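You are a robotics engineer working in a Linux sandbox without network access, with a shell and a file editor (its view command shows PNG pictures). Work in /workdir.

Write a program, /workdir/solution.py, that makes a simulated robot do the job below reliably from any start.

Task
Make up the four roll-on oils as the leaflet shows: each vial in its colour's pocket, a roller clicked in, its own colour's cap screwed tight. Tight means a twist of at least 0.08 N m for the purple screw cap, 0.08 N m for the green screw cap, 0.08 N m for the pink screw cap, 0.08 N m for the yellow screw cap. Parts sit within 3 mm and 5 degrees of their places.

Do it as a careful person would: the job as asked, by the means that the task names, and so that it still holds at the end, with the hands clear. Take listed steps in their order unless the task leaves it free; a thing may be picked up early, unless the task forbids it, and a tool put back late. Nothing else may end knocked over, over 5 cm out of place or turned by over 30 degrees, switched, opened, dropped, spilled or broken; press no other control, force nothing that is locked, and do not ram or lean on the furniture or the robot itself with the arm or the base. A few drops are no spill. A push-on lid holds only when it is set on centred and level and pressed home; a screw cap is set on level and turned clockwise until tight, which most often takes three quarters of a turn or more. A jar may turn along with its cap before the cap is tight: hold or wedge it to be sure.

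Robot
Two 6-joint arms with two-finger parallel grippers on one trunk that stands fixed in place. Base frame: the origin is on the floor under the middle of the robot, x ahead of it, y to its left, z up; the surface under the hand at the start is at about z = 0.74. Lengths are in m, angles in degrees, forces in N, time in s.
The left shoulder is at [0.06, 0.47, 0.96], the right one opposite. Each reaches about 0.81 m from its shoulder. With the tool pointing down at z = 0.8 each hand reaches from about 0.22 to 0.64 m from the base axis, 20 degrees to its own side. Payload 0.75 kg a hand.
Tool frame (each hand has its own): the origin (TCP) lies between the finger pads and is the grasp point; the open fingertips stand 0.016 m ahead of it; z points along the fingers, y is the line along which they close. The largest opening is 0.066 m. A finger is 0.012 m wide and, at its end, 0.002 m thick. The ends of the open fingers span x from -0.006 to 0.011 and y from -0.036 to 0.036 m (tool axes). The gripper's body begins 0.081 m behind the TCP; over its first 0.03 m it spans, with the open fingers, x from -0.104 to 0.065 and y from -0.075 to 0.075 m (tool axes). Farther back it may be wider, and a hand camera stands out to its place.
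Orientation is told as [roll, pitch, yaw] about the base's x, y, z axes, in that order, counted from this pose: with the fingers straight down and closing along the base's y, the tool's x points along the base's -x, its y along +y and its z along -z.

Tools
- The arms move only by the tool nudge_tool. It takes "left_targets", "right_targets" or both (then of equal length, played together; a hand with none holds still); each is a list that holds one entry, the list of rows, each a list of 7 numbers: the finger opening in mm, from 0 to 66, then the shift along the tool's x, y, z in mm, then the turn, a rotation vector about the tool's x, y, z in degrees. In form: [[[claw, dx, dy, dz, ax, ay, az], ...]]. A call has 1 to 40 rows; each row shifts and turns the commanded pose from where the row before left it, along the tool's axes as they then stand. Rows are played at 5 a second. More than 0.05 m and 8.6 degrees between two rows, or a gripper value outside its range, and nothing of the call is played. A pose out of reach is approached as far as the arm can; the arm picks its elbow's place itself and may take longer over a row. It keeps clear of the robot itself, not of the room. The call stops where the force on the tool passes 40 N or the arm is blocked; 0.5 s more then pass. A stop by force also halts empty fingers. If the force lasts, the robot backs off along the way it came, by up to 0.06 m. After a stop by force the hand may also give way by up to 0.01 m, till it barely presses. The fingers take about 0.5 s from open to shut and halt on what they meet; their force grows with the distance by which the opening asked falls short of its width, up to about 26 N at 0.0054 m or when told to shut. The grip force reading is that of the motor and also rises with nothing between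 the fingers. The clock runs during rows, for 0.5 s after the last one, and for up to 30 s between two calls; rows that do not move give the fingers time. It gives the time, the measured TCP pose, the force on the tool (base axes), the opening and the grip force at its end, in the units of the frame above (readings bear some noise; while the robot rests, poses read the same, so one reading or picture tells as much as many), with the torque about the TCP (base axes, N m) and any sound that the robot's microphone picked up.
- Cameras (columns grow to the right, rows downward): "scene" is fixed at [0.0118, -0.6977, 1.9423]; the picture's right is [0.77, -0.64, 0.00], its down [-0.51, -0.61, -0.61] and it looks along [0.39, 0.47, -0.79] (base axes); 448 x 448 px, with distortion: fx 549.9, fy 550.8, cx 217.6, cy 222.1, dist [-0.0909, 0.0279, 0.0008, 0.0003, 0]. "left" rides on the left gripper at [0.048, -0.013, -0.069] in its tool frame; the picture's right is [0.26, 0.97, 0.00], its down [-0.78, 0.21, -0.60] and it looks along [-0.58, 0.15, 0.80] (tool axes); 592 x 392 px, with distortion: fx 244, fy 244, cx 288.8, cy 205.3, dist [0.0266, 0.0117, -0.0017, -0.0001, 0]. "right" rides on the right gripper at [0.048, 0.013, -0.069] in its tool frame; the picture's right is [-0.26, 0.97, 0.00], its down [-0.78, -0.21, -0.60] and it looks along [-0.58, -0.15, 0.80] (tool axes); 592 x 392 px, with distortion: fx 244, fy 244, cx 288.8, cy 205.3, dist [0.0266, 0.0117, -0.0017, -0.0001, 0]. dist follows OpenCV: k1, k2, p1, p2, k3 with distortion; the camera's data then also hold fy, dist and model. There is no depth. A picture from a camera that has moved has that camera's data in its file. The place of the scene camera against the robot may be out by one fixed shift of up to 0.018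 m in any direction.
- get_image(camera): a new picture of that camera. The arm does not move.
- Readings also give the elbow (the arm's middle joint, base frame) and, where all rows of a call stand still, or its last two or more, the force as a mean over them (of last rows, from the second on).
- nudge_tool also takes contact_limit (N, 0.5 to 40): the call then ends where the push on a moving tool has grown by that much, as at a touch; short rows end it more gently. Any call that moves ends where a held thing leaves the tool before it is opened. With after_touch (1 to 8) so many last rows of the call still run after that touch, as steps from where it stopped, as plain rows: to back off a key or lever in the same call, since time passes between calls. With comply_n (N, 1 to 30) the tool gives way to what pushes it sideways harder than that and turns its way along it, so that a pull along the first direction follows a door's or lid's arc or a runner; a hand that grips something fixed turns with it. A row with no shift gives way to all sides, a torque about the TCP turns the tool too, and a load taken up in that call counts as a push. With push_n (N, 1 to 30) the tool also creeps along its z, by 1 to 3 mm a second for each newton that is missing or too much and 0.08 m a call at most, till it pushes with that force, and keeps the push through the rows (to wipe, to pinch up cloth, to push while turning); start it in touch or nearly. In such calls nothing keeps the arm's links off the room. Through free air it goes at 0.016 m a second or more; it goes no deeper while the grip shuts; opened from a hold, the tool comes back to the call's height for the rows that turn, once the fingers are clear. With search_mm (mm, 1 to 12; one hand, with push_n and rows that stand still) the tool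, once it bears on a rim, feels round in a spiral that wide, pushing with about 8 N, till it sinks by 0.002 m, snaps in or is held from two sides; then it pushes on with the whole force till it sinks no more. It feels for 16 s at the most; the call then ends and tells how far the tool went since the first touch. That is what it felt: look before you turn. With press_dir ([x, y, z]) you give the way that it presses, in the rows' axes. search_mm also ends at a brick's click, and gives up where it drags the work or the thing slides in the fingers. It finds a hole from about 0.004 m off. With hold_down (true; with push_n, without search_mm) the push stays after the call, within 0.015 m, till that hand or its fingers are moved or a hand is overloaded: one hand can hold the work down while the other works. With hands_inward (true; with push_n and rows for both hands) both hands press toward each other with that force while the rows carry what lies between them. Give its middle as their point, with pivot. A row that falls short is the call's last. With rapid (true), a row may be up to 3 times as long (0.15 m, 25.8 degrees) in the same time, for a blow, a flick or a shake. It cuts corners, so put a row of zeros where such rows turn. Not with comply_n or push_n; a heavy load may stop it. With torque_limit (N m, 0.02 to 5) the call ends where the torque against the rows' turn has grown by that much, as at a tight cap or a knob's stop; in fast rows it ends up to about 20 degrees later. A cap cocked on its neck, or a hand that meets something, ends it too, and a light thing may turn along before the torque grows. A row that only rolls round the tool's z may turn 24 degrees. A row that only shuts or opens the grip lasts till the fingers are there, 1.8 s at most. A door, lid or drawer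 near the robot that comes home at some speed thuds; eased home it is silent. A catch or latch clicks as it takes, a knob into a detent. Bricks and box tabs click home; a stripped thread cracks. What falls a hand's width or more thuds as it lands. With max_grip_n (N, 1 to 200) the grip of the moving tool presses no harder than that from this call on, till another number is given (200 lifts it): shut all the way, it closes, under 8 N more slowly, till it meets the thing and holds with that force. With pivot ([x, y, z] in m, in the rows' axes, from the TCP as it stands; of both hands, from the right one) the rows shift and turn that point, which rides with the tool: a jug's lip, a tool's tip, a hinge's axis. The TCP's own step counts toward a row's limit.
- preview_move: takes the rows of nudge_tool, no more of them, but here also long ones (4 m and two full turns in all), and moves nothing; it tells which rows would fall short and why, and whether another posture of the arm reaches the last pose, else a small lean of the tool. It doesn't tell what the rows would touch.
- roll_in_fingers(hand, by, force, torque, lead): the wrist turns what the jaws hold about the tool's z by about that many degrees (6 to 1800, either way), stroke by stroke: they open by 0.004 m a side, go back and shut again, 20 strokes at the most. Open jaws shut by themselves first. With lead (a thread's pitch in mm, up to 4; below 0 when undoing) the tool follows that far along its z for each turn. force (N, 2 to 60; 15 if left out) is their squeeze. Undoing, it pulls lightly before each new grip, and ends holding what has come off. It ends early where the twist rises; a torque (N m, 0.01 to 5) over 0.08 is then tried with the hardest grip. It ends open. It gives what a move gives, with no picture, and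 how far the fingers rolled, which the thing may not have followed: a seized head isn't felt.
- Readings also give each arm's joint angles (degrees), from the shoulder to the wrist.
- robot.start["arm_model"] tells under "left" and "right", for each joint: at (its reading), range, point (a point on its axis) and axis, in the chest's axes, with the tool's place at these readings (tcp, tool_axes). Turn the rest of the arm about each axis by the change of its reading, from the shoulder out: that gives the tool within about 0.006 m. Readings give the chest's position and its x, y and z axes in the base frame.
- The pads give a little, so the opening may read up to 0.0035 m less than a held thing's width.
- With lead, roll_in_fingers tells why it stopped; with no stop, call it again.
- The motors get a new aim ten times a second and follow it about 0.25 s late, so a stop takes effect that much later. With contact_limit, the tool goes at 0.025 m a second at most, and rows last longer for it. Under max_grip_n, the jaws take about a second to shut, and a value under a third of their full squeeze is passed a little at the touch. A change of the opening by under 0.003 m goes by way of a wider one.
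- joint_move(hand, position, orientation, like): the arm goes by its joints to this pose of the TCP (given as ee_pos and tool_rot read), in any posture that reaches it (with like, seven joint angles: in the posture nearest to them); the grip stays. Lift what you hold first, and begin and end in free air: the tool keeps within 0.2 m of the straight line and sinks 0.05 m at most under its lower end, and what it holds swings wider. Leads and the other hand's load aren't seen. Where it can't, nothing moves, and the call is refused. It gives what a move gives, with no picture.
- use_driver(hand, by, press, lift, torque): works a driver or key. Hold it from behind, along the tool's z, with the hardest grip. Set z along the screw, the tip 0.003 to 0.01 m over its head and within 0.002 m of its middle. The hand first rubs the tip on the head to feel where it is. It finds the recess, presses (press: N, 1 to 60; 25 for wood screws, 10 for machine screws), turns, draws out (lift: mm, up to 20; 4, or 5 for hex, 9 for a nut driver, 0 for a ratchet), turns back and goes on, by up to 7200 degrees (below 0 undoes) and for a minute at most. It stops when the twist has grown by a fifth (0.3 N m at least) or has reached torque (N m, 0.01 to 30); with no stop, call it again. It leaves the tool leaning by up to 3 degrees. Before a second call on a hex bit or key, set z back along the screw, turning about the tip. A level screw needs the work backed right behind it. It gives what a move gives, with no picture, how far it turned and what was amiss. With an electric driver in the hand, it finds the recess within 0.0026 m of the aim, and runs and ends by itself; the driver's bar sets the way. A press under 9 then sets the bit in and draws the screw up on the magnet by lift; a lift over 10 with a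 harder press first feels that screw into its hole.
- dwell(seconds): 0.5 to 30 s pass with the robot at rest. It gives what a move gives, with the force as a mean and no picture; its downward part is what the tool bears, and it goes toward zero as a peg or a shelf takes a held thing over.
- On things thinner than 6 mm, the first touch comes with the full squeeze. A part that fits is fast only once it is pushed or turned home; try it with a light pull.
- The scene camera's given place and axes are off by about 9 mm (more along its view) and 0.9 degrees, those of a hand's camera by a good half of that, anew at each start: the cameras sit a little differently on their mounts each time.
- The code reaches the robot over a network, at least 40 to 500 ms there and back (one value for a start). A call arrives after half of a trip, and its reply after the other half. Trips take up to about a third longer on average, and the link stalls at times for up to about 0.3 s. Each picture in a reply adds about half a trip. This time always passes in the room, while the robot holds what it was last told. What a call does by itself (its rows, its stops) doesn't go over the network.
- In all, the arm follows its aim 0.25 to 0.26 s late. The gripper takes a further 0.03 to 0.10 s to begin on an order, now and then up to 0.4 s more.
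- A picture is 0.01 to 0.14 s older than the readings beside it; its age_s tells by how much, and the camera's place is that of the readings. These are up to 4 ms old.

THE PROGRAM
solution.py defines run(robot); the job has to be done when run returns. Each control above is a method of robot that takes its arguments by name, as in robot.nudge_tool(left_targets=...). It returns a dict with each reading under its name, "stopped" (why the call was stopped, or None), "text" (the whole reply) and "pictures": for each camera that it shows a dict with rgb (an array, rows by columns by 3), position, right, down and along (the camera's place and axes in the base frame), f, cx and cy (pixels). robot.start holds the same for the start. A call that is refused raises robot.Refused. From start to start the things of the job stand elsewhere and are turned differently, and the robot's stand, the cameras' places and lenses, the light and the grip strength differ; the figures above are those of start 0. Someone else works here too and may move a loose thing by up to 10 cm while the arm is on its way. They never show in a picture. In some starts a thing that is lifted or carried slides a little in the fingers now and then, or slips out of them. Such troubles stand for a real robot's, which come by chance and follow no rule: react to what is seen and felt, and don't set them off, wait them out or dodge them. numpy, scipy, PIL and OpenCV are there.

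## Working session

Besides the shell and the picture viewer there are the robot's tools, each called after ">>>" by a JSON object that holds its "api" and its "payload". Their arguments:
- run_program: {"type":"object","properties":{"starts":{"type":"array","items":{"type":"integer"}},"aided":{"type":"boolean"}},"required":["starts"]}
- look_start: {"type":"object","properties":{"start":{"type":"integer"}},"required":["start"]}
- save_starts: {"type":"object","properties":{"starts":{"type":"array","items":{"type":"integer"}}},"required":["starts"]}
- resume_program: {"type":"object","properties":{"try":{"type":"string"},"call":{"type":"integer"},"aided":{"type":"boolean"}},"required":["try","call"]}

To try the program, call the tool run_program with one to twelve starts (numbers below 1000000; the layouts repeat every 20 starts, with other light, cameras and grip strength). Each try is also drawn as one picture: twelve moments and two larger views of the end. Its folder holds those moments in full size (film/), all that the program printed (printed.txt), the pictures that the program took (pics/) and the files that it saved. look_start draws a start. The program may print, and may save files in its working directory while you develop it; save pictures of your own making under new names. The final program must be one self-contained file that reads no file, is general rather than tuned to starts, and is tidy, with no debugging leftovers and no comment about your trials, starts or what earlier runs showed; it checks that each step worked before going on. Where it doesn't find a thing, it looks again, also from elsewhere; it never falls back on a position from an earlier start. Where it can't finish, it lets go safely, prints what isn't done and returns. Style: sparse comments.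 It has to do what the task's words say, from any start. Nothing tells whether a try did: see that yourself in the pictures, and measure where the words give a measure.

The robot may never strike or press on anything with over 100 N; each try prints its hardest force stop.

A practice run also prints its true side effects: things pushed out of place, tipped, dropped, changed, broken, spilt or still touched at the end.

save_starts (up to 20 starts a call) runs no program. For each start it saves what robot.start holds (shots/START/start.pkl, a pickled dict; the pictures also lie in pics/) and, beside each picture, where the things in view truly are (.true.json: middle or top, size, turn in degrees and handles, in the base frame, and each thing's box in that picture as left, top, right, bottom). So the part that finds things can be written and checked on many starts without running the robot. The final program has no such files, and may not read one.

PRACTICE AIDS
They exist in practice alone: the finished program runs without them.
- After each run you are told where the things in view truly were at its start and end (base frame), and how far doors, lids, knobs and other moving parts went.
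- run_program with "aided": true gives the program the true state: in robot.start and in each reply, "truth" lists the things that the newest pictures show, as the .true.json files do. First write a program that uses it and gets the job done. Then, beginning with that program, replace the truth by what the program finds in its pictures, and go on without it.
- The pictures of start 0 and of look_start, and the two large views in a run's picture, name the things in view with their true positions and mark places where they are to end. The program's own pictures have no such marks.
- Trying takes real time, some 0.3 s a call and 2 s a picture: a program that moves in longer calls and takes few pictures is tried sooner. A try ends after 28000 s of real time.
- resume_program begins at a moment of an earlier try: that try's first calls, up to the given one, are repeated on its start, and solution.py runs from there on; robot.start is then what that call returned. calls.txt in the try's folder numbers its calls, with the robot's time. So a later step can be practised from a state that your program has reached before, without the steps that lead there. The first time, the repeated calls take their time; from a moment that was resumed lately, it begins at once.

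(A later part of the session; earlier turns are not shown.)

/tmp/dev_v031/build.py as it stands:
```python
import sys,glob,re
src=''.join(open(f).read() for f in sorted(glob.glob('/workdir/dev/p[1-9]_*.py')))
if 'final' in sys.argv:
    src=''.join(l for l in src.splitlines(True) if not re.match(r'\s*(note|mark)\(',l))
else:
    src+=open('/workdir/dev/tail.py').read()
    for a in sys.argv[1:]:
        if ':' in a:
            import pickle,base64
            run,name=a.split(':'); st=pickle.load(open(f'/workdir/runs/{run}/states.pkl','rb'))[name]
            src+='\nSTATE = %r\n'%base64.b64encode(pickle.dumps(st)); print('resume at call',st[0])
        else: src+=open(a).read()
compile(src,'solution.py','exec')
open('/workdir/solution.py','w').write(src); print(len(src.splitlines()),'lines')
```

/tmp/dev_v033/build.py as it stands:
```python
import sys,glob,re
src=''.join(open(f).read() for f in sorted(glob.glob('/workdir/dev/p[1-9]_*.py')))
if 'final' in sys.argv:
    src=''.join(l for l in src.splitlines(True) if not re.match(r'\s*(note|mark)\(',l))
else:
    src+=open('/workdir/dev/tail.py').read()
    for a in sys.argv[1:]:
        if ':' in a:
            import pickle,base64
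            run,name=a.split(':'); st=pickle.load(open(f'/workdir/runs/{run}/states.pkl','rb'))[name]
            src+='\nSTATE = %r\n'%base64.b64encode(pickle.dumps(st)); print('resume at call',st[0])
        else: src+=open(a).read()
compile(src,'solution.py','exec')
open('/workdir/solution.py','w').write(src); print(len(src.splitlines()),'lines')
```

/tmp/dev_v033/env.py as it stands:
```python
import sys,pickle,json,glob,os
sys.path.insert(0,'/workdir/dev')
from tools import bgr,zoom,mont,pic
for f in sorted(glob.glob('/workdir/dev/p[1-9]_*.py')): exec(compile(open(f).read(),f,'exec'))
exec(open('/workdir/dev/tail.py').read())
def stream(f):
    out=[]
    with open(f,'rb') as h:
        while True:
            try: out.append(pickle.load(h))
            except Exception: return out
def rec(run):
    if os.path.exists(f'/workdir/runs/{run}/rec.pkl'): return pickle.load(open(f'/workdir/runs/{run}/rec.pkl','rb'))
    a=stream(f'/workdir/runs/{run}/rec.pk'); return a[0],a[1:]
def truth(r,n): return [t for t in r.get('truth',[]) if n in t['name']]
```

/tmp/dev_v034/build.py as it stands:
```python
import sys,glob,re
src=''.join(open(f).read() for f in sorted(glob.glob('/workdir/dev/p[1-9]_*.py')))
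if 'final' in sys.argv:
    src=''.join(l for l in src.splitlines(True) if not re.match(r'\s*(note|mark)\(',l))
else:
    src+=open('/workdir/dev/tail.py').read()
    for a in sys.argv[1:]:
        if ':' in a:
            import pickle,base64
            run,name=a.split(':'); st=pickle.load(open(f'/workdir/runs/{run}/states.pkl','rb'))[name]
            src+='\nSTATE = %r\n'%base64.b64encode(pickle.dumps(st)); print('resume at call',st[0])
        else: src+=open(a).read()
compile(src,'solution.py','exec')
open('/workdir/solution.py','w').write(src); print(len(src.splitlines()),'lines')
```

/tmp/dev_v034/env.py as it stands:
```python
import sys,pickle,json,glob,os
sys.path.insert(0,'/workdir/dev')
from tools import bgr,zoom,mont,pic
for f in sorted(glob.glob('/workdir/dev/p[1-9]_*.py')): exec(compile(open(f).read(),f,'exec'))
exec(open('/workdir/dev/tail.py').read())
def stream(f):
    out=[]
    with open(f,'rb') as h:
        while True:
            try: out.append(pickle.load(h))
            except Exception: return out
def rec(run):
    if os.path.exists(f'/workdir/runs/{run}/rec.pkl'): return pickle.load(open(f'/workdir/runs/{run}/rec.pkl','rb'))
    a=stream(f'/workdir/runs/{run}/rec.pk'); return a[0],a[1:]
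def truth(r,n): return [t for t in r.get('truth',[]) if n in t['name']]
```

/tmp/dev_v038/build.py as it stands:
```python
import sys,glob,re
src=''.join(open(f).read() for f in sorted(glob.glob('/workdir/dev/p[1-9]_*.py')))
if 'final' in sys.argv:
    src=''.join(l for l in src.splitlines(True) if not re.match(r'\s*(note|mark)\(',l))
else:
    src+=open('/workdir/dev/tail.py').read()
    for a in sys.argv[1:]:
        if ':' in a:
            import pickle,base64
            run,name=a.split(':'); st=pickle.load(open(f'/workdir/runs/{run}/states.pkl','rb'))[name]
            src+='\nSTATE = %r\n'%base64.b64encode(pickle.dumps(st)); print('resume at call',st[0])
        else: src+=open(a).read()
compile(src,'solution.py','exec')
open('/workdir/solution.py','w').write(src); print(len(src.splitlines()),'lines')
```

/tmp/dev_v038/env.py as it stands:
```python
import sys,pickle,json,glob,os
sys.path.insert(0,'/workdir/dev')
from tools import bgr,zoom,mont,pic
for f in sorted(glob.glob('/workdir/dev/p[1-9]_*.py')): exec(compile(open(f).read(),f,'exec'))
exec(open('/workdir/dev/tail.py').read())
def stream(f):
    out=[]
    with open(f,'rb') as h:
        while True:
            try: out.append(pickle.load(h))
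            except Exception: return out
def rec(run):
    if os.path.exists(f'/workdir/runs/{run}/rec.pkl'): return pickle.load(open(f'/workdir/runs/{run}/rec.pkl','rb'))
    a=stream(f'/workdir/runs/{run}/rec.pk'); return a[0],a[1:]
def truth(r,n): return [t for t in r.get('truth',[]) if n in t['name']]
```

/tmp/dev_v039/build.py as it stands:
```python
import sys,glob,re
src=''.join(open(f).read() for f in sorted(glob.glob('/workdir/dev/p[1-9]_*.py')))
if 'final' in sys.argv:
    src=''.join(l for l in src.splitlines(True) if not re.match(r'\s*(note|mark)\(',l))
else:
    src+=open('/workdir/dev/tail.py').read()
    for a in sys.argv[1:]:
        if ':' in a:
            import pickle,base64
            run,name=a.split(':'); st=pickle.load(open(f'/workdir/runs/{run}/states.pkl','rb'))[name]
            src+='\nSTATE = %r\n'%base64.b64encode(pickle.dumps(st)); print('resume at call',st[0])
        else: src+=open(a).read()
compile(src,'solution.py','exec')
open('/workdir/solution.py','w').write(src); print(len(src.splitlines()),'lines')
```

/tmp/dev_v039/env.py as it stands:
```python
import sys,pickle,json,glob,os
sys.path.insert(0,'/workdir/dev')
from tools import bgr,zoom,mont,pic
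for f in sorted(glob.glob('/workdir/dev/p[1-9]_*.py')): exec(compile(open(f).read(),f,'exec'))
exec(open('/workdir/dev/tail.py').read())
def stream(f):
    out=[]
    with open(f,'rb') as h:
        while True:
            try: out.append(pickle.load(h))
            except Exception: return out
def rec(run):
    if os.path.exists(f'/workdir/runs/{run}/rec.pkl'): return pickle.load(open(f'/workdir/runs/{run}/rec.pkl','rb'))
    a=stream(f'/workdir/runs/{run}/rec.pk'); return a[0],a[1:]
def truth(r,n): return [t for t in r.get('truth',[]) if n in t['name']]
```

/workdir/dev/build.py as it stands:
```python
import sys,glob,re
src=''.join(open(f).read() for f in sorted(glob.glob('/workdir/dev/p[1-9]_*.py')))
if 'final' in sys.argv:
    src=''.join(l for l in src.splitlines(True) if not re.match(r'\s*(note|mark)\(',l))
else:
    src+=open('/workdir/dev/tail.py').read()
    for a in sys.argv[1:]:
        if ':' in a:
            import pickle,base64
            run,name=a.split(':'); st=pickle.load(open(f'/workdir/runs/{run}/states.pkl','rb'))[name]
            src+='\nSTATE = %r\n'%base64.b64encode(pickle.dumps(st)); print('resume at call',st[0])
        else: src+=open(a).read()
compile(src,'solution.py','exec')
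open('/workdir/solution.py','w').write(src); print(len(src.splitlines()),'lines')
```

>>> {"api": "run_program", "payload": {"starts": [121,123,125,128], "aided": true}}

```text
start 121: the program ran to its end; ended at 1199 s after 697 calls; force stops 0; side effects: none; picture: runs/042_start121/film.png
truly, at the start (base frame, m): slate filling block middle [0.589, -0.055, 0.754], turned -64.0 degrees; mint oil vial middle [0.547, 0.302, 0.784], turned -89.0 degrees; rose oil vial middle [0.627, 0.303, 0.784], turned -89.0 degrees; roller ball middle [0.616, -0.323, 0.764], turned -101.0 degrees; purple screw cap middle [0.519, -0.407, 0.763], turned -101.0 degrees; roller ball middle [0.607, -0.372, 0.764], turned -101.0 degrees; green screw cap middle [0.538, -0.305, 0.763], turned -101.0 degrees; roller ball middle [0.598, -0.421, 0.764], turned -101.0 degrees; pink screw cap middle [0.509, -0.458, 0.763], turned -101.0 degrees; roller ball middle [0.588, -0.471, 0.764], turned -101.0 degrees; yellow screw cap middle [0.529, -0.356, 0.763], turned -101.0 degrees; roller board middle [0.553, -0.387, 0.751], turned -101.0 degrees
truly, at the end (base frame, m): slate filling block middle [0.327, -0.07, 0.754], turned -151.0 degrees; lavender oil vial middle [0.401, -0.038, 0.788], turned -153.0 degrees; mint oil vial middle [0.354, -0.064, 0.788], turned -153.0 degrees; rose oil vial middle [0.307, -0.09, 0.788], turned -153.0 degrees; lemon oil vial middle [0.259, -0.116, 0.788], turned -153.0 degrees; roller ball middle [0.259, -0.116, 0.827], turned -59.0 degrees; roller ball middle [0.307, -0.09, 0.827], turned -53.0 degrees; green screw cap middle [0.354, -0.064, 0.828], turned -59.0 degrees; roller ball middle [0.354, -0.064, 0.827],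 turned -53.0 degrees; pink screw cap middle [0.307, -0.09, 0.828], turned -46.0 degrees; roller ball middle [0.401, -0.038, 0.827], turned -50.0 degrees; yellow screw cap middle [0.259, -0.116, 0.828], turned -51.0 degrees; roller board middle [0.554, -0.388, 0.751], turned -101.0 degrees; oil bottle board middle [0.577, 0.257, 0.744], turned -89.0 degrees
the vial has slipped out of the fingers
injected: left the tool
the roller has slipped out of the fingers
the cap has slipped out of the fingers

start 123: the program ran to its end; ended at 1248 s after 698 calls; force stops 0; side effects: none; picture: runs/042_start123/film.png
truly, at the start (base frame, m): slate filling block middle [0.585, -0.021, 0.754], turned -86.0 degrees; lavender oil vial middle [0.624, 0.198, 0.784], turned -92.0 degrees; mint oil vial middle [0.547, 0.291, 0.784], turned -92.0 degrees; rose oil vial middle [0.627, 0.288, 0.784], turned -92.0 degrees; lemon oil vial middle [0.544, 0.201, 0.784], turned -92.0 degrees; roller ball middle [0.609, -0.314, 0.764], turned -90.0 degrees; purple screw cap middle [0.528, -0.414, 0.763], turned -90.0 degrees; roller ball middle [0.608, -0.364, 0.764], turned -90.0 degrees; green screw cap middle [0.529, -0.31, 0.763], turned -90.0 degrees; roller ball middle [0.608, -0.414, 0.764], turned -90.0 degrees; pink screw cap middle [0.528, -0.466, 0.763], turned -90.0 degrees; roller ball middle [0.608, -0.464, 0.764], turned -90.0 degrees; yellow screw cap middle [0.528, -0.362, 0.763], turned -90.0 degrees; oil bottle board middle [0.576, 0.245, 0.744], turned -92.0 degrees; roller board middle [0.558, -0.388, 0.751], turned -90.0 degrees
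truly, at the end (base frame, m): slate filling block middle [0.326, -0.072, 0.754], turned -154.0 degrees; lavender oil vial middle [0.402, -0.044, 0.788], turned -155.0 degrees; mint oil vial middle [0.353, -0.067, 0.788], turned -155.0 degrees; rose oil vial middle [0.305, -0.091, 0.788], turned -156.0 degrees; lemon oil vial middle [0.256, -0.114, 0.788], turned -155.0 degrees; roller ball middle [0.402, -0.044, 0.827], turned -56.0 degrees; purple screw cap middle [0.402, -0.044, 0.828], turned -48.0 degrees; roller ball middle [0.256, -0.114, 0.827], turned -42.0 degrees; green screw cap middle [0.353, -0.067, 0.828], turned -49.0 degrees; roller ball middle [0.305, -0.091, 0.827], turned -42.0 degrees; pink screw cap middle [0.305, -0.091, 0.828], turned -36.0 degrees; roller ball middle [0.353, -0.067, 0.827], turned -39.0 degrees; yellow screw cap middle [0.256, -0.114, 0.828], turned -44.0 degrees; roller board middle [0.558, -0.389, 0.751], turned -90.0 degrees; oil bottle board middle [0.576, 0.245, 0.744], turned -92.0 degrees
the vial has slipped out of the fingers
injected: left the tool
the roller has slipped out of the fingers
the cap has slipped out of the fingers

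start 125: the program ran to its end; ended at 1392 s after 718 calls; force stops 0; side effects: none; picture: runs/042_start125/film.png
truly, at the start (base frame, m): slate filling block middle [0.544, -0.045, 0.754], turned -66.0 degrees; lavender oil vial middle [0.603, 0.215, 0.784], turned -92.0 degrees; mint oil vial middle [0.527, 0.308, 0.784], turned -92.0 degrees; rose oil vial middle [0.607, 0.304, 0.784], turned -92.0 degrees; lemon oil vial middle [0.523, 0.218, 0.784], turned -92.0 degrees; roller ball middle [0.615, -0.315, 0.764], turned -90.0 degrees; purple screw cap middle [0.535, -0.416, 0.763], turned -90.0 degrees; roller ball middle [0.615, -0.365, 0.764], turned -90.0 degrees; green screw cap middle [0.535, -0.312, 0.763], turned -90.0 degrees; roller ball middle [0.615, -0.415, 0.764], turned -90.0 degrees; pink screw cap middle [0.535, -0.468, 0.763], turned -90.0 degrees; roller ball middle [0.615, -0.465, 0.764], turned -90.0 degrees; yellow screw cap middle [0.535, -0.364, 0.763], turned -90.0 degrees; oil bottle board middle [0.555, 0.262, 0.744], turned -92.0 degrees; roller board middle [0.565, -0.39, 0.751], turned -90.0 degrees
truly, at the end (base frame, m): slate filling block middle [0.332, -0.076, 0.754], turned -144.0 degrees; lavender oil vial middle [0.403, -0.035, 0.788], turned -144.0 degrees; mint oil vial middle [0.359, -0.067, 0.788], turned -146.0 degrees; rose oil vial middle [0.315, -0.098, 0.788], turned -145.0 degrees; lemon oil vial middle [0.271, -0.13, 0.788], turned -146.0 degrees; roller ball middle [0.271, -0.13, 0.827], turned -48.0 degrees; purple screw cap middle [0.403, -0.035, 0.828], turned -40.0 degrees; roller ball middle [0.315, -0.098, 0.827], turned -47.0 degrees; green screw cap middle [0.359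, -0.067, 0.828], turned -56.0 degrees; roller ball middle [0.359, -0.067, 0.827], turned -44.0 degrees; pink screw cap middle [0.315, -0.098, 0.828], turned -36.0 degrees; roller ball middle [0.403, -0.035, 0.827], turned -37.0 degrees; yellow screw cap middle [0.271, -0.13, 0.828], turned -47.0 degrees; oil bottle board middle [0.555, 0.262, 0.744], turned -92.0 degrees; roller board middle [0.568, -0.39, 0.751], turned -90.0 degrees
the vial has slipped out of the fingers
injected: left the tool
the roller has slipped out of the fingers
the cap has slipped out of the fingers

start 128: the program ran to its end; ended at 1274 s after 717 calls; force stops 0; side effects: none; picture: runs/042_start128/film.png
truly, at the start (base frame, m): slate filling block middle [0.572, -0.056, 0.754], turned -82.0 degrees; lavender oil vial middle [0.615, 0.205, 0.784], turned -90.0 degrees; mint oil vial middle [0.535, 0.295, 0.784], turned -90.0 degrees; rose oil vial middle [0.615, 0.295, 0.784], turned -90.0 degrees; lemon oil vial middle [0.535, 0.205, 0.784], turned -90.0 degrees; roller ball middle [0.592, -0.317, 0.764], turned -83.0 degrees; purple screw cap middle [0.524, -0.426, 0.763], turned -83.0 degrees; roller ball middle [0.598, -0.367, 0.764], turned -83.0 degrees; green screw cap middle [0.512, -0.323, 0.763], turned -83.0 degrees; roller ball middle [0.604, -0.416, 0.764], turned -83.0 degrees; pink screw cap middle [0.53, -0.478, 0.763], turned -83.0 degrees; roller ball middle [0.609, -0.466, 0.764], turned -83.0 degrees; yellow screw cap middle [0.518, -0.375, 0.763], turned -83.0 degrees; roller board middle [0.551, -0.397, 0.751], turned -83.0 degrees; oil bottle board middle [0.565, 0.25, 0.744], turned -90.0 degrees
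truly, at the end (base frame, m): slate filling block middle [0.333, -0.071, 0.754], turned -156.0 degrees; lavender oil vial middle [0.411, -0.046, 0.788], turned -157.0 degrees; mint oil vial middle [0.361, -0.067, 0.788], turned -157.0 degrees; rose oil vial middle [0.312, -0.089, 0.788], turned -157.0 degrees; lemon oil vial middle [0.262, -0.111, 0.788], turned -158.0 degrees; roller ball middle [0.411, -0.046, 0.827], turned -49.0 degrees; purple screw cap middle [0.411, -0.046, 0.828], turned -39.0 degrees; roller ball middle [0.312, -0.089, 0.827], turned -41.0 degrees; green screw cap middle [0.361, -0.067, 0.828], turned -50.0 degrees; roller ball middle [0.361, -0.067, 0.827], turned -8.0 degrees; pink screw cap middle [0.312, -0.089, 0.828], turned -17.0 degrees; roller ball middle [0.262, -0.111, 0.827], turned -23.0 degrees; yellow screw cap middle [0.262, -0.111, 0.828], turned -48.0 degrees; roller board middle [0.552, -0.397, 0.751], turned -84.0 degrees; oil bottle board middle [0.565, 0.25, 0.744], turned -90.0 degrees
the vial has slipped out of the fingers
the vial has slid in the fingers
injected: left the tool
the roller has slipped out of the fingers
the cap has slipped out of the fingers
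```

```bash
cd /workdir; cd dev; python3 ends.py '042*'; cd ..; for s in 121 128; do grep -e INJECT -e TROUBLE -e RETRY -e ' lower' runs/042_start$s/notes.txt | cut -c1-170; done;  grep -h -e 'INJECT drop -0.006' -e 'on plug' runs/042*/notes.txt | cut -c1-170
```

```text
start121 pu d0.8 y-2 t0 r39 c40|gr d0.5 y-2 t0 r39 c40|pi d0.3 y-2 t0 r39 c40|ye d1.1 y-2 t0 r39 c40 {'snap': 4} T 4 R 0
start123 pu d0.4 y-1 t0 r39 c40|gr d0.9 y-1 t0 r39 c40|pi d0.2 y-2 t0 r39 c40|ye d1.0 y-1 t0 r39 c40 {'snap': 4} T 4 R 0
start125 pu d0.8 y0 t0 r39 c40|gr d0.6 y-2 t0 r39 c40|pi d0.4 y-1 t0 r39 c40|ye d0.2 y-2 t0 r39 c40 {'snap': 4} T 4 R 0
start128 pu d1.0 y-1 t0 r39 c40|gr d0.3 y-1 t0 r39 c40|pi d0.5 y-1 t0 r39 c40|ye d0.4 y-2 t0 r39 c40 {'snap': 4} T 5 R 0
   59 INJECT drop 0.012 0.0151 mint oil[550, 301, 784]/-88/0
  118 INJECT drop 0.03 0.0001 rose oil[627, 303, 784]/-89/0
  121 TROUBLE put_vial the vial has slipped out of the fingers 
  150 INJECT over pocket rose oil[307, -90, 788]/-151/0
  150 TROUBLE put_vial injected: left the tool rose oil[307, -90, 788]/-151/0
  207 INJECT drop -0.006 0.0002 roller b[588, -471, 764]/-101/0
  210 TROUBLE put_roller the roller has slipped out of the fingers lavender[402, -38, 788]/-151/0
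  340 INJECT drop 0.015 0 pink scr[511, -458, 763]/-101/0
  343 TROUBLE put_cap the cap has slipped out of the fingers rose oil[307, -90, 788]/-151/0 roller b[307, -90, 827]/-51/0
   56 INJECT drop 0.012 0.0154 mint oil[536, 296, 784]/-90/0
  111 INJECT drop 0.03 0 rose oil[615, 294, 784]/-90/0
  114 TROUBLE put_vial the vial has slipped out of the fingers 
  132 TROUBLE put_vial the vial has slid in the fingers rose oil[616, 295, 784]/-88/1
  134 lower -0.001 0.0009863 rose oil[616, 295, 784]/-90/0
  166 INJECT over pocket rose oil[312, -89, 788]/-156/0
  166 TROUBLE put_vial injected: left the tool rose oil[312, -89, 788]/-156/0
  222 INJECT drop -0.006 0 roller b[603, -416, 764]/-62/0
  225 TROUBLE put_roller the roller has slipped out of the fingers lavender[410, -45, 788]/-156/0
  353 INJECT drop 0.015 0 purple s[527, -426, 763]/-83/0
  356 TROUBLE put_cap the cap has slipped out of the fingers 
  207 INJECT drop -0.006 0.0002 roller b[588, -471, 764]/-101/0
  206 INJECT drop -0.006 0 roller b[609, -463, 764]/-90/0
  198 INJECT drop -0.006 0 roller b[615, -465, 764]/-88/0
  222 INJECT drop -0.006 0 roller b[603, -416, 764]/-62/0
```

```bash
cd /workdir; python3 dev/build.py; rm -rf /tmp/dev_v043; cp -r dev /tmp/dev_v043
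```

```text
1520 lines
```

>>> {"api": "run_program", "payload": {"starts": [140,143,145,148,149,150,155,157,164,166,172,178], "aided": true}}

```text
start 140: the program ran to its end; ended at 1087 s after 626 calls; force stops 0; side effects: none; picture: runs/043_start140/film.png
truly, at the start (base frame, m): slate filling block middle [0.577, -0.021, 0.754], turned -112.0 degrees; lavender oil vial middle [0.607, 0.205, 0.784], turned -99.0 degrees; mint oil vial middle [0.542, 0.306, 0.784], turned -99.0 degrees; rose oil vial middle [0.621, 0.294, 0.784], turned -99.0 degrees; lemon oil vial middle [0.528, 0.217, 0.784], turned -99.0 degrees; roller ball middle [0.611, -0.321, 0.764], turned -84.0 degrees; purple screw cap middle [0.542, -0.43, 0.763], turned -84.0 degrees; roller ball middle [0.617, -0.371, 0.764], turned -84.0 degrees; green screw cap middle [0.532, -0.327, 0.763], turned -84.0 degrees; roller ball middle [0.622, -0.421, 0.764], turned -84.0 degrees; pink screw cap middle [0.547, -0.482, 0.763], turned -84.0 degrees; roller ball middle [0.627, -0.471, 0.764], turned -84.0 degrees; yellow screw cap middle [0.537, -0.378, 0.763], turned -84.0 degrees; roller board middle [0.569, -0.401, 0.751], turned -84.0 degrees; oil bottle board middle [0.564, 0.257, 0.744], turned -99.0 degrees
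truly, at the end (base frame, m): slate filling block middle [0.316, -0.071, 0.754], turned -140.0 degrees; lavender oil vial middle [0.383, -0.025, 0.788], turned -142.0 degrees; mint oil vial middle [0.341, -0.06, 0.788], turned -142.0 degrees; rose oil vial middle [0.3, -0.095, 0.788], turned -140.0 degrees; lemon oil vial middle [0.259, -0.13, 0.788], turned -141.0 degrees; roller ball middle [0.259, -0.13, 0.827], turned -43.0 degrees; roller ball middle [0.341, -0.06, 0.827], turned -41.0 degrees; roller ball middle [0.383, -0.025, 0.827], turned -38.0 degrees; oil bottle board middle [0.564, 0.257, 0.744], turned -99.0 degrees; roller board middle [0.572, -0.4, 0.751], turned -84.0 degrees

start 143: the program ran to its end; ended at 1108 s after 617 calls; force stops 0; side effects: none; picture: runs/043_start143/film.png
truly, at the start (base frame, m): slate filling block middle [0.585, -0.021, 0.754], turned -86.0 degrees; lavender oil vial middle [0.624, 0.198, 0.784], turned -92.0 degrees; mint oil vial middle [0.547, 0.291, 0.784], turned -92.0 degrees; rose oil vial middle [0.627, 0.288, 0.784], turned -92.0 degrees; lemon oil vial middle [0.544, 0.201, 0.784], turned -92.0 degrees; roller ball middle [0.609, -0.314, 0.764], turned -90.0 degrees; purple screw cap middle [0.528, -0.414, 0.763], turned -90.0 degrees; roller ball middle [0.608, -0.364, 0.764], turned -90.0 degrees; green screw cap middle [0.529, -0.31, 0.763], turned -90.0 degrees; roller ball middle [0.608, -0.414, 0.764], turned -90.0 degrees; pink screw cap middle [0.528, -0.466, 0.763], turned -90.0 degrees; roller ball middle [0.608, -0.464, 0.764], turned -90.0 degrees; yellow screw cap middle [0.528, -0.362, 0.763], turned -90.0 degrees; oil bottle board middle [0.576, 0.245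, 0.744], turned -92.0 degrees; roller board middle [0.558, -0.388, 0.751], turned -90.0 degrees
truly, at the end (base frame, m): slate filling block middle [0.326, -0.073, 0.754], turned -154.0 degrees; lavender oil vial middle [0.402, -0.045, 0.788], turned -155.0 degrees; mint oil vial middle [0.354, -0.069, 0.788], turned -156.0 degrees; rose oil vial middle [0.305, -0.092, 0.788], turned -155.0 degrees; lemon oil vial middle [0.257, -0.116, 0.788], turned -155.0 degrees; roller ball middle [0.257, -0.116, 0.827], turned -47.0 degrees; purple screw cap middle [0.402, -0.045, 0.828], turned -43.0 degrees; roller ball middle [0.305, -0.092, 0.827], turned -46.0 degrees; green screw cap middle [0.354, -0.069, 0.828], turned -58.0 degrees; roller ball middle [0.354, -0.069, 0.827], turned -44.0 degrees; roller ball middle [0.402, -0.045, 0.827], turned -41.0 degrees; yellow screw cap middle [0.257, -0.116, 0.828], turned -43.0 degrees; roller board middle [0.559, -0.388, 0.751], turned -90.0 degrees; oil bottle board middle [0.576, 0.245, 0.744], turned -92.0 degrees
the cap is no longer where it was

start 145: the program ran to its end; ended at 1158 s after 608 calls; force stops 0; side effects: none; picture: runs/043_start145/film.png
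truly, at the start (base frame, m): slate filling block middle [0.544, -0.045, 0.754], turned -67.0 degrees; lavender oil vial middle [0.603, 0.214, 0.784], turned -92.0 degrees; mint oil vial middle [0.527, 0.308, 0.784], turned -92.0 degrees; rose oil vial middle [0.607, 0.304, 0.784], turned -92.0 degrees; lemon oil vial middle [0.523, 0.218, 0.784], turned -92.0 degrees; roller ball middle [0.615, -0.315, 0.764], turned -90.0 degrees; purple screw cap middle [0.535, -0.416, 0.763], turned -90.0 degrees; roller ball middle [0.615, -0.365, 0.764], turned -90.0 degrees; green screw cap middle [0.535, -0.312, 0.763], turned -90.0 degrees; roller ball middle [0.615, -0.415, 0.764], turned -90.0 degrees; pink screw cap middle [0.535, -0.468, 0.763], turned -90.0 degrees; roller ball middle [0.615, -0.465, 0.764], turned -90.0 degrees; yellow screw cap middle [0.535, -0.364, 0.763], turned -90.0 degrees; roller board middle [0.565, -0.39, 0.751], turned -90.0 degrees; oil bottle board middle [0.555, 0.261, 0.744], turned -92.0 degrees
truly, at the end (base frame, m): slate filling block middle [0.33, -0.077, 0.754], turned -145.0 degrees; lavender oil vial middle [0.401, -0.037, 0.788], turned -146.0 degrees; mint oil vial middle [0.357, -0.068, 0.788], turned -146.0 degrees; rose oil vial middle [0.313, -0.099, 0.788], turned -146.0 degrees; lemon oil vial middle [0.268, -0.13, 0.788], turned -146.0 degrees; roller ball middle [0.268, -0.13, 0.827], turned -48.0 degrees; purple screw cap middle [0.401, -0.037, 0.828], turned -45.0 degrees; roller ball middle [0.313, -0.099, 0.827], turned -47.0 degrees; green screw cap middle [0.357, -0.068, 0.828], turned -50.0 degrees; roller ball middle [0.357, -0.068, 0.827], turned -43.0 degrees; pink screw cap middle [0.313, -0.099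, 0.828], turned -33.0 degrees; roller ball middle [0.401, -0.037, 0.827], turned -40.0 degrees; yellow screw cap middle [0.268, -0.13, 0.828], turned -46.0 degrees; oil bottle board middle [0.555, 0.261, 0.744], turned -92.0 degrees; roller board middle [0.565, -0.391, 0.751], turned -90.0 degrees

start 148: the program ran to its end; ended at 1082 s after 596 calls; force stops 0; side effects: none; picture: runs/043_start148/film.png
truly, at the start (base frame, m): slate filling block middle [0.572, -0.056, 0.754], turned -82.0 degrees; lavender oil vial middle [0.615, 0.205, 0.784], turned -90.0 degrees; mint oil vial middle [0.535, 0.295, 0.784], turned -90.0 degrees; rose oil vial middle [0.615, 0.295, 0.784], turned -90.0 degrees; lemon oil vial middle [0.535, 0.205, 0.784], turned -90.0 degrees; roller ball middle [0.592, -0.317, 0.764], turned -83.0 degrees; purple screw cap middle [0.524, -0.426, 0.763], turned -83.0 degrees; roller ball middle [0.598, -0.367, 0.764], turned -83.0 degrees; green screw cap middle [0.512, -0.323, 0.763], turned -83.0 degrees; roller ball middle [0.604, -0.416, 0.764], turned -83.0 degrees; pink screw cap middle [0.53, -0.478, 0.763], turned -83.0 degrees; roller ball middle [0.609, -0.466, 0.764], turned -83.0 degrees; yellow screw cap middle [0.518, -0.375, 0.763], turned -83.0 degrees; roller board middle [0.551, -0.397, 0.751], turned -83.0 degrees
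truly, at the end (base frame, m): slate filling block middle [0.332, -0.071, 0.754], turned -157.0 degrees; lavender oil vial middle [0.41, -0.047, 0.788], turned -158.0 degrees; mint oil vial middle [0.36, -0.068, 0.788], turned -158.0 degrees; rose oil vial middle [0.311, -0.089, 0.788], turned -158.0 degrees; lemon oil vial middle [0.261, -0.11, 0.788], turned -159.0 degrees; roller ball middle [0.261, -0.11, 0.827], turned -40.0 degrees; purple screw cap middle [0.41, -0.047, 0.828], turned -31.0 degrees; roller ball middle [0.36, -0.068, 0.827], turned -43.0 degrees; green screw cap middle [0.36, -0.068, 0.828], turned -47.0 degrees; roller ball middle [0.41, -0.047, 0.827], turned -38.0 degrees; pink screw cap middle [0.311, -0.089, 0.828], turned -20.0 degrees; roller ball middle [0.311, -0.089, 0.827], turned -27.0 degrees; yellow screw cap middle [0.261, -0.11, 0.828], turned -50.0 degrees; roller board middle [0.554, -0.397, 0.751], turned -84.0 degrees; oil bottle board middle [0.565, 0.25, 0.744], turned -90.0 degrees

start 149: the program ran to its end; ended at 1151 s after 642 calls; force stops 0; side effects: none; picture: runs/043_start149/film.png
truly, at the start (base frame, m): slate filling block middle [0.553, -0.09, 0.754], turned -80.0 degrees; lavender oil vial middle [0.615, 0.205, 0.784], turned -90.0 degrees; mint oil vial middle [0.535, 0.295, 0.784], turned -90.0 degrees; rose oil vial middle [0.615, 0.295, 0.784], turned -90.0 degrees; lemon oil vial middle [0.535, 0.205, 0.784], turned -90.0 degrees; roller ball middle [0.605, -0.328, 0.764], turned -94.0 degrees; purple screw cap middle [0.518, -0.423, 0.763], turned -94.0 degrees; roller ball middle [0.601, -0.378, 0.764], turned -94.0 degrees; green screw cap middle [0.525, -0.319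, 0.763], turned -94.0 degrees; roller ball middle [0.598, -0.427, 0.764], turned -94.0 degrees; pink screw cap middle [0.514, -0.475, 0.763], turned -94.0 degrees; roller ball middle [0.594, -0.477, 0.764], turned -94.0 degrees; yellow screw cap middle [0.522, -0.371, 0.763], turned -94.0 degrees; roller board middle [0.55, -0.399, 0.751], turned -94.0 degrees; oil bottle board middle [0.565, 0.25, 0.744], turned -90.0 degrees
truly, at the end (base frame, m): slate filling block middle [0.328, -0.071, 0.754], turned -158.0 degrees; lavender oil vial middle [0.406, -0.048, 0.788], turned -160.0 degrees; mint oil vial middle [0.356, -0.069, 0.788], turned -159.0 degrees; rose oil vial middle [0.306, -0.089, 0.788], turned -160.0 degrees; lemon oil vial middle [0.256, -0.109, 0.788], turned -160.0 degrees; roller ball middle [0.256, -0.109, 0.827], turned -48.0 degrees; purple screw cap middle [0.406, -0.048, 0.828], turned -46.0 degrees; roller ball middle [0.306, -0.089, 0.827], turned -50.0 degrees; green screw cap middle [0.356, -0.069, 0.828], turned -55.0 degrees; roller ball middle [0.356, -0.069, 0.827], turned -47.0 degrees; pink screw cap middle [0.306, -0.089, 0.828], turned -54.0 degrees; roller ball middle [0.406, -0.048, 0.827], turned -44.0 degrees; yellow screw cap middle [0.256, -0.109, 0.828], turned -46.0 degrees; roller board middle [0.551, -0.398, 0.751], turned -94.0 degrees; oil bottle board middle [0.565, 0.25, 0.744], turned -90.0 degrees

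start 150: the program ran to its end; ended at 1359 s after 614 calls; force stops 0; side effects: none; picture: runs/043_start150/film.png
truly, at the start (base frame, m): slate filling block middle [0.543, -0.093, 0.754], turned -100.0 degrees; lavender oil vial middle [0.603, 0.2, 0.784], turned -93.0 degrees; mint oil vial middle [0.528, 0.294, 0.784], turned -93.0 degrees; rose oil vial middle [0.608, 0.29, 0.784], turned -93.0 degrees; lemon oil vial middle [0.523, 0.205, 0.784], turned -93.0 degrees; roller ball middle [0.601, -0.305, 0.764], turned -94.0 degrees; purple screw cap middle [0.514, -0.401, 0.763], turned -94.0 degrees; roller ball middle [0.597, -0.355, 0.764], turned -94.0 degrees; green screw cap middle [0.521, -0.297, 0.763], turned -94.0 degrees; roller ball middle [0.594, -0.405, 0.764], turned -94.0 degrees; pink screw cap middle [0.511, -0.452, 0.763], turned -94.0 degrees; roller ball middle [0.591, -0.455, 0.764], turned -94.0 degrees; yellow screw cap middle [0.518, -0.349, 0.763], turned -94.0 degrees; oil bottle board middle [0.555, 0.248, 0.744], turned -93.0 degrees; roller board middle [0.546, -0.377, 0.751], turned -94.0 degrees
truly, at the end (base frame, m): slate filling block middle [0.332, -0.067, 0.754], turned -165.0 degrees; lavender oil vial middle [0.412, -0.054, 0.788], turned -167.0 degrees; mint oil vial middle [0.36, -0.068, 0.788], turned -167.0 degrees; rose oil vial middle [0.308, -0.081, 0.788], turned -168.0 degrees; lemon oil vial middle [0.256, -0.095, 0.788], turned -167.0 degrees; roller ball middle [0.256, -0.095, 0.827], turned -49.0 degrees; purple screw cap middle [0.412, -0.054, 0.828], turned -54.0 degrees; roller ball middle [0.308, -0.081, 0.827], turned -50.0 degrees; green screw cap middle [0.36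, -0.068, 0.828], turned -60.0 degrees; roller ball middle [0.36, -0.068, 0.827], turned -49.0 degrees; pink screw cap middle [0.308, -0.081, 0.828], turned -40.0 degrees; roller ball middle [0.412, -0.054, 0.827], turned -47.0 degrees; yellow screw cap middle [0.256, -0.095, 0.828], turned -73.0 degrees; roller board middle [0.547, -0.377, 0.751], turned -94.0 degrees; oil bottle board middle [0.555, 0.248, 0.744], turned -93.0 degrees

start 155: the program ran to its end; ended at 1154 s after 650 calls; force stops 0; side effects: none; picture: runs/043_start155/film.png
truly, at the start (base frame, m): slate filling block middle [0.557, -0.039, 0.754], turned -93.0 degrees; lavender oil vial middle [0.616, 0.209, 0.784], turned -90.0 degrees; mint oil vial middle [0.535, 0.299, 0.784], turned -90.0 degrees; lemon oil vial middle [0.536, 0.209, 0.784], turned -90.0 degrees; roller ball middle [0.615, -0.31, 0.764], turned -94.0 degrees; purple screw cap middle [0.528, -0.405, 0.763], turned -94.0 degrees; roller ball middle [0.611, -0.36, 0.764], turned -94.0 degrees; green screw cap middle [0.535, -0.301, 0.763], turned -94.0 degrees; roller ball middle [0.607, -0.41, 0.764], turned -94.0 degrees; pink screw cap middle [0.524, -0.457, 0.763], turned -94.0 degrees; roller ball middle [0.604, -0.46, 0.764], turned -94.0 degrees; yellow screw cap middle [0.532, -0.353, 0.763], turned -94.0 degrees; roller board middle [0.559, -0.381, 0.751], turned -94.0 degrees
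truly, at the end (base frame, m): slate filling block middle [0.343, -0.084, 0.754], turned -152.0 degrees; lavender oil vial middle [0.418, -0.053, 0.788], turned -154.0 degrees; mint oil vial middle [0.37, -0.079, 0.788], turned -153.0 degrees; rose oil vial middle [0.322, -0.104, 0.788], turned -154.0 degrees; lemon oil vial middle [0.275, -0.129, 0.788], turned -153.0 degrees; roller ball middle [0.275, -0.129, 0.827], turned -53.0 degrees; roller ball middle [0.322, -0.104, 0.827], turned -51.0 degrees; green screw cap middle [0.37, -0.079, 0.828], turned -55.0 degrees; roller ball middle [0.37, -0.079, 0.827], turned -49.0 degrees; roller ball middle [0.418, -0.053, 0.827], turned -51.0 degrees; yellow screw cap middle [0.275, -0.129, 0.828], turned -45.0 degrees; roller board middle [0.561, -0.381, 0.751], turned -95.0 degrees; oil bottle board middle [0.566, 0.254, 0.744], turned -90.0 degrees

start 157: the program ran to its end; ended at 1122 s after 615 calls; force stops 0; side effects: none; picture: runs/043_start157/film.png
truly, at the start (base frame, m): slate filling block middle [0.546, -0.06, 0.754], turned -87.0 degrees; lavender oil vial middle [0.613, 0.201, 0.784], turned -88.0 degrees; mint oil vial middle [0.529, 0.288, 0.784], turned -88.0 degrees; rose oil vial middle [0.609, 0.291, 0.784], turned -88.0 degrees; lemon oil vial middle [0.533, 0.198, 0.784], turned -88.0 degrees; roller ball middle [0.627, -0.314, 0.764], turned -90.0 degrees; purple screw cap middle [0.548, -0.416, 0.763], turned -90.0 degrees; roller ball middle [0.627, -0.364, 0.764], turned -90.0 degrees; green screw cap middle [0.547, -0.312, 0.763], turned -90.0 degrees; roller ball middle [0.628, -0.414, 0.764], turned -90.0 degrees; pink screw cap middle [0.548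, -0.468, 0.763], turned -90.0 degrees; roller ball middle [0.628, -0.464, 0.764], turned -90.0 degrees; yellow screw cap middle [0.547, -0.364, 0.763], turned -90.0 degrees; roller board middle [0.577, -0.39, 0.751], turned -90.0 degrees; oil bottle board middle [0.561, 0.244, 0.744], turned -88.0 degrees
truly, at the end (base frame, m): slate filling block middle [0.317, -0.065, 0.754], turned -158.0 degrees; lavender oil vial middle [0.395, -0.042, 0.788], turned -160.0 degrees; mint oil vial middle [0.345, -0.062, 0.788], turned -159.0 degrees; rose oil vial middle [0.295, -0.083, 0.788], turned -160.0 degrees; lemon oil vial middle [0.245, -0.103, 0.788], turned -159.0 degrees; roller ball middle [0.245, -0.103, 0.827], turned -40.0 degrees; purple screw cap middle [0.395, -0.042, 0.828], turned -43.0 degrees; roller ball middle [0.295, -0.083, 0.827], turned -46.0 degrees; green screw cap middle [0.345, -0.062, 0.828], turned -49.0 degrees; roller ball middle [0.345, -0.062, 0.827], turned -42.0 degrees; pink screw cap middle [0.295, -0.083, 0.828], turned -54.0 degrees; roller ball middle [0.395, -0.042, 0.827], turned -41.0 degrees; yellow screw cap middle [0.245, -0.103, 0.828], turned -37.0 degrees; oil bottle board middle [0.561, 0.244, 0.744], turned -88.0 degrees; roller board middle [0.58, -0.389, 0.751], turned -89.0 degrees

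start 164: the program ran to its end; ended at 1301 s after 628 calls; force stops 0; side effects: none; picture: runs/043_start164/film.png
truly, at the start (base frame, m): slate filling block middle [0.615, -0.093, 0.754], turned -89.0 degrees; lavender oil vial middle [0.614, 0.215, 0.784], turned -82.0 degrees; mint oil vial middle [0.522, 0.293, 0.784], turned -82.0 degrees; rose oil vial middle [0.602, 0.305, 0.784], turned -82.0 degrees; lemon oil vial middle [0.535, 0.204, 0.784], turned -82.0 degrees; roller ball middle [0.586, -0.312, 0.764], turned -76.0 degrees; purple screw cap middle [0.532, -0.429, 0.763], turned -76.0 degrees; roller ball middle [0.598, -0.361, 0.764], turned -76.0 degrees; green screw cap middle [0.508, -0.328, 0.763], turned -76.0 degrees; roller ball middle [0.61, -0.409, 0.764], turned -76.0 degrees; pink screw cap middle [0.544, -0.479, 0.763], turned -76.0 degrees; roller ball middle [0.621, -0.458, 0.764], turned -76.0 degrees; yellow screw cap middle [0.52, -0.378, 0.763], turned -76.0 degrees; roller board middle [0.555, -0.397, 0.751], turned -76.0 degrees; oil bottle board middle [0.558, 0.253, 0.744], turned -82.0 degrees
truly, at the end (base frame, m): slate filling block middle [0.321, -0.073, 0.754], turned -151.0 degrees; lavender oil vial middle [0.396, -0.04, 0.788], turned -152.0 degrees; mint oil vial middle [0.348, -0.067, 0.788], turned -153.0 degrees; rose oil vial middle [0.301, -0.093, 0.788], turned -152.0 degrees; lemon oil vial middle [0.254, -0.119, 0.788], turned -152.0 degrees; roller ball middle [0.348, -0.067, 0.827], turned -41.0 degrees; purple screw cap middle [0.396, -0.04, 0.828], turned -24.0 degrees; roller ball middle [0.396, -0.04, 0.827], turned -38.0 degrees; green screw cap middle [0.348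, -0.067, 0.828], turned -39.0 degrees; roller ball middle [0.301, -0.093, 0.827], turned -27.0 degrees; pink screw cap middle [0.301, -0.093, 0.828], turned -16.0 degrees; roller ball middle [0.254, -0.119, 0.827], turned -19.0 degrees; yellow screw cap middle [0.254, -0.119, 0.828], turned -18.0 degrees; roller board middle [0.556, -0.396, 0.751], turned -76.0 degrees; oil bottle board middle [0.558, 0.253, 0.744], turned -82.0 degrees
the cap is no longer where it was

start 166: the program ran to its end; ended at 1254 s after 628 calls; force stops 0; side effects: none; picture: runs/043_start166/film.png
truly, at the start (base frame, m): slate filling block middle [0.601, -0.034, 0.754], turned -95.0 degrees; lavender oil vial middle [0.617, 0.193, 0.784], turned -90.0 degrees; mint oil vial middle [0.537, 0.283, 0.784], turned -90.0 degrees; rose oil vial middle [0.617, 0.283, 0.784], turned -90.0 degrees; lemon oil vial middle [0.537, 0.193, 0.784], turned -90.0 degrees; roller ball middle [0.633, -0.322, 0.764], turned -98.0 degrees; purple screw cap middle [0.539, -0.411, 0.763], turned -98.0 degrees; roller ball middle [0.626, -0.372, 0.764], turned -98.0 degrees; green screw cap middle [0.554, -0.308, 0.763], turned -98.0 degrees; roller ball middle [0.619, -0.422, 0.764], turned -98.0 degrees; pink screw cap middle [0.532, -0.463, 0.763], turned -98.0 degrees; roller ball middle [0.612, -0.471, 0.764], turned -98.0 degrees; yellow screw cap middle [0.547, -0.36, 0.763], turned -98.0 degrees; roller board middle [0.573, -0.39, 0.751], turned -98.0 degrees; oil bottle board middle [0.567, 0.238, 0.744], turned -90.0 degrees
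truly, at the end (base frame, m): slate filling block middle [0.327, -0.082, 0.754], turned -156.0 degrees; lavender oil vial middle [0.404, -0.056, 0.788], turned -158.0 degrees; mint oil vial middle [0.354, -0.078, 0.788], turned -157.0 degrees; rose oil vial middle [0.305, -0.101, 0.788], turned -158.0 degrees; lemon oil vial middle [0.256, -0.123, 0.788], turned -158.0 degrees; roller ball middle [0.256, -0.123, 0.827], turned -37.0 degrees; purple screw cap middle [0.404, -0.056, 0.828], turned -54.0 degrees; roller ball middle [0.305, -0.101, 0.827], turned -49.0 degrees; green screw cap middle [0.354, -0.078, 0.828], turned -59.0 degrees; roller ball middle [0.354, -0.078, 0.827], turned -51.0 degrees; pink screw cap middle [0.305, -0.101, 0.828], turned -50.0 degrees; roller ball middle [0.404, -0.056, 0.827], turned -50.0 degrees; yellow screw cap middle [0.256, -0.123, 0.828], turned -46.0 degrees; roller board middle [0.574, -0.39, 0.751], turned -98.0 degrees; oil bottle board middle [0.567, 0.238, 0.744], turned -90.0 degrees

start 172: the program ran to its end; ended at 1163 s after 622 calls; force stops 0; side effects: none; picture: runs/043_start172/film.png
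truly, at the start (base frame, m): slate filling block middle [0.559, -0.044, 0.754], turned -107.0 degrees; lavender oil vial middle [0.625, 0.207, 0.784], turned -82.0 degrees; mint oil vial middle [0.533, 0.285, 0.784], turned -82.0 degrees; rose oil vial middle [0.612, 0.296, 0.784], turned -82.0 degrees; lemon oil vial middle [0.545, 0.196, 0.784], turned -82.0 degrees; roller ball middle [0.623, -0.315, 0.764], turned -91.0 degrees; purple screw cap middle [0.542, -0.415, 0.763], turned -91.0 degrees; roller ball middle [0.623, -0.365, 0.764], turned -91.0 degrees; green screw cap middle [0.544, -0.311, 0.763], turned -91.0 degrees; roller ball middle [0.622, -0.415, 0.764], turned -91.0 degrees; pink screw cap middle [0.541, -0.467, 0.763], turned -91.0 degrees; roller ball middle [0.621, -0.465, 0.764], turned -91.0 degrees; yellow screw cap middle [0.543, -0.363, 0.763], turned -91.0 degrees; roller board middle [0.572, -0.39, 0.751], turned -91.0 degrees; oil bottle board middle [0.569, 0.245, 0.744], turned -82.0 degrees
truly, at the end (base frame, m): slate filling block middle [0.333, -0.077, 0.754], turned -142.0 degrees; lavender oil vial middle [0.401, -0.034, 0.788], turned -143.0 degrees; mint oil vial middle [0.359, -0.067, 0.788], turned -143.0 degrees; rose oil vial middle [0.317, -0.1, 0.788], turned -144.0 degrees; lemon oil vial middle [0.274, -0.134, 0.788], turned -143.0 degrees; roller ball middle [0.274, -0.134, 0.827], turned -49.0 degrees; purple screw cap middle [0.401, -0.034, 0.828], turned -44.0 degrees; roller ball middle [0.317, -0.1, 0.827], turned -48.0 degrees; green screw cap middle [0.359, -0.067, 0.828], turned -50.0 degrees; roller ball middle [0.359, -0.067, 0.827], turned -44.0 degrees; pink screw cap middle [0.317, -0.1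, 0.828], turned -31.0 degrees; yellow screw cap middle [0.274, -0.134, 0.828], turned -43.0 degrees; roller board middle [0.574, -0.389, 0.751], turned -91.0 degrees; oil bottle board middle [0.569, 0.245, 0.744], turned -82.0 degrees

start 178: the program ran to its end; ended at 1339 s after 671 calls; force stops 0; side effects: none; picture: runs/043_start178/film.png
truly, at the start (base frame, m): slate filling block middle [0.575, -0.081, 0.754], turned -90.0 degrees; lavender oil vial middle [0.614, 0.196, 0.784], turned -87.0 degrees; mint oil vial middle [0.53, 0.282, 0.784], turned -87.0 degrees; rose oil vial middle [0.61, 0.286, 0.784], turned -87.0 degrees; lemon oil vial middle [0.534, 0.193, 0.784], turned -87.0 degrees; roller ball middle [0.6, -0.313, 0.764], turned -87.0 degrees; purple screw cap middle [0.526, -0.419, 0.763], turned -87.0 degrees; roller ball middle [0.603, -0.363, 0.764], turned -87.0 degrees; green screw cap middle [0.52, -0.315, 0.763], turned -87.0 degrees; roller ball middle [0.606, -0.413, 0.764], turned -87.0 degrees; pink screw cap middle [0.529, -0.471, 0.763], turned -87.0 degrees; roller ball middle [0.609, -0.463, 0.764], turned -87.0 degrees; yellow screw cap middle [0.523, -0.367, 0.763], turned -87.0 degrees; oil bottle board middle [0.562, 0.239, 0.744], turned -87.0 degrees; roller board middle [0.555, -0.391, 0.751], turned -87.0 degrees
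truly, at the end (base frame, m): slate filling block middle [0.327, -0.072, 0.754], turned -163.0 degrees; lavender oil vial middle [0.407, -0.056, 0.788], turned -165.0 degrees; mint oil vial middle [0.356, -0.071, 0.788], turned -164.0 degrees; rose oil vial middle [0.304, -0.087, 0.788], turned -164.0 degrees; lemon oil vial middle [0.252, -0.103, 0.788], turned -165.0 degrees; roller ball middle [0.252, -0.103, 0.827], turned -44.0 degrees; purple screw cap middle [0.407, -0.056, 0.828], turned -44.0 degrees; roller ball middle [0.304, -0.087, 0.827], turned -41.0 degrees; green screw cap middle [0.356, -0.071, 0.828], turned -52.0 degrees; roller ball middle [0.356, -0.071, 0.827], turned -40.0 degrees; pink screw cap middle [0.304, -0.087, 0.828], turned -25.0 degrees; roller ball middle [0.407, -0.056, 0.827], turned -37.0 degrees; yellow screw cap middle [0.252, -0.103, 0.828], turned -36.0 degrees; roller board middle [0.556, -0.392, 0.751], turned -87.0 degrees; oil bottle board middle [0.562, 0.239, 0.744], turned -87.0 degrees
```

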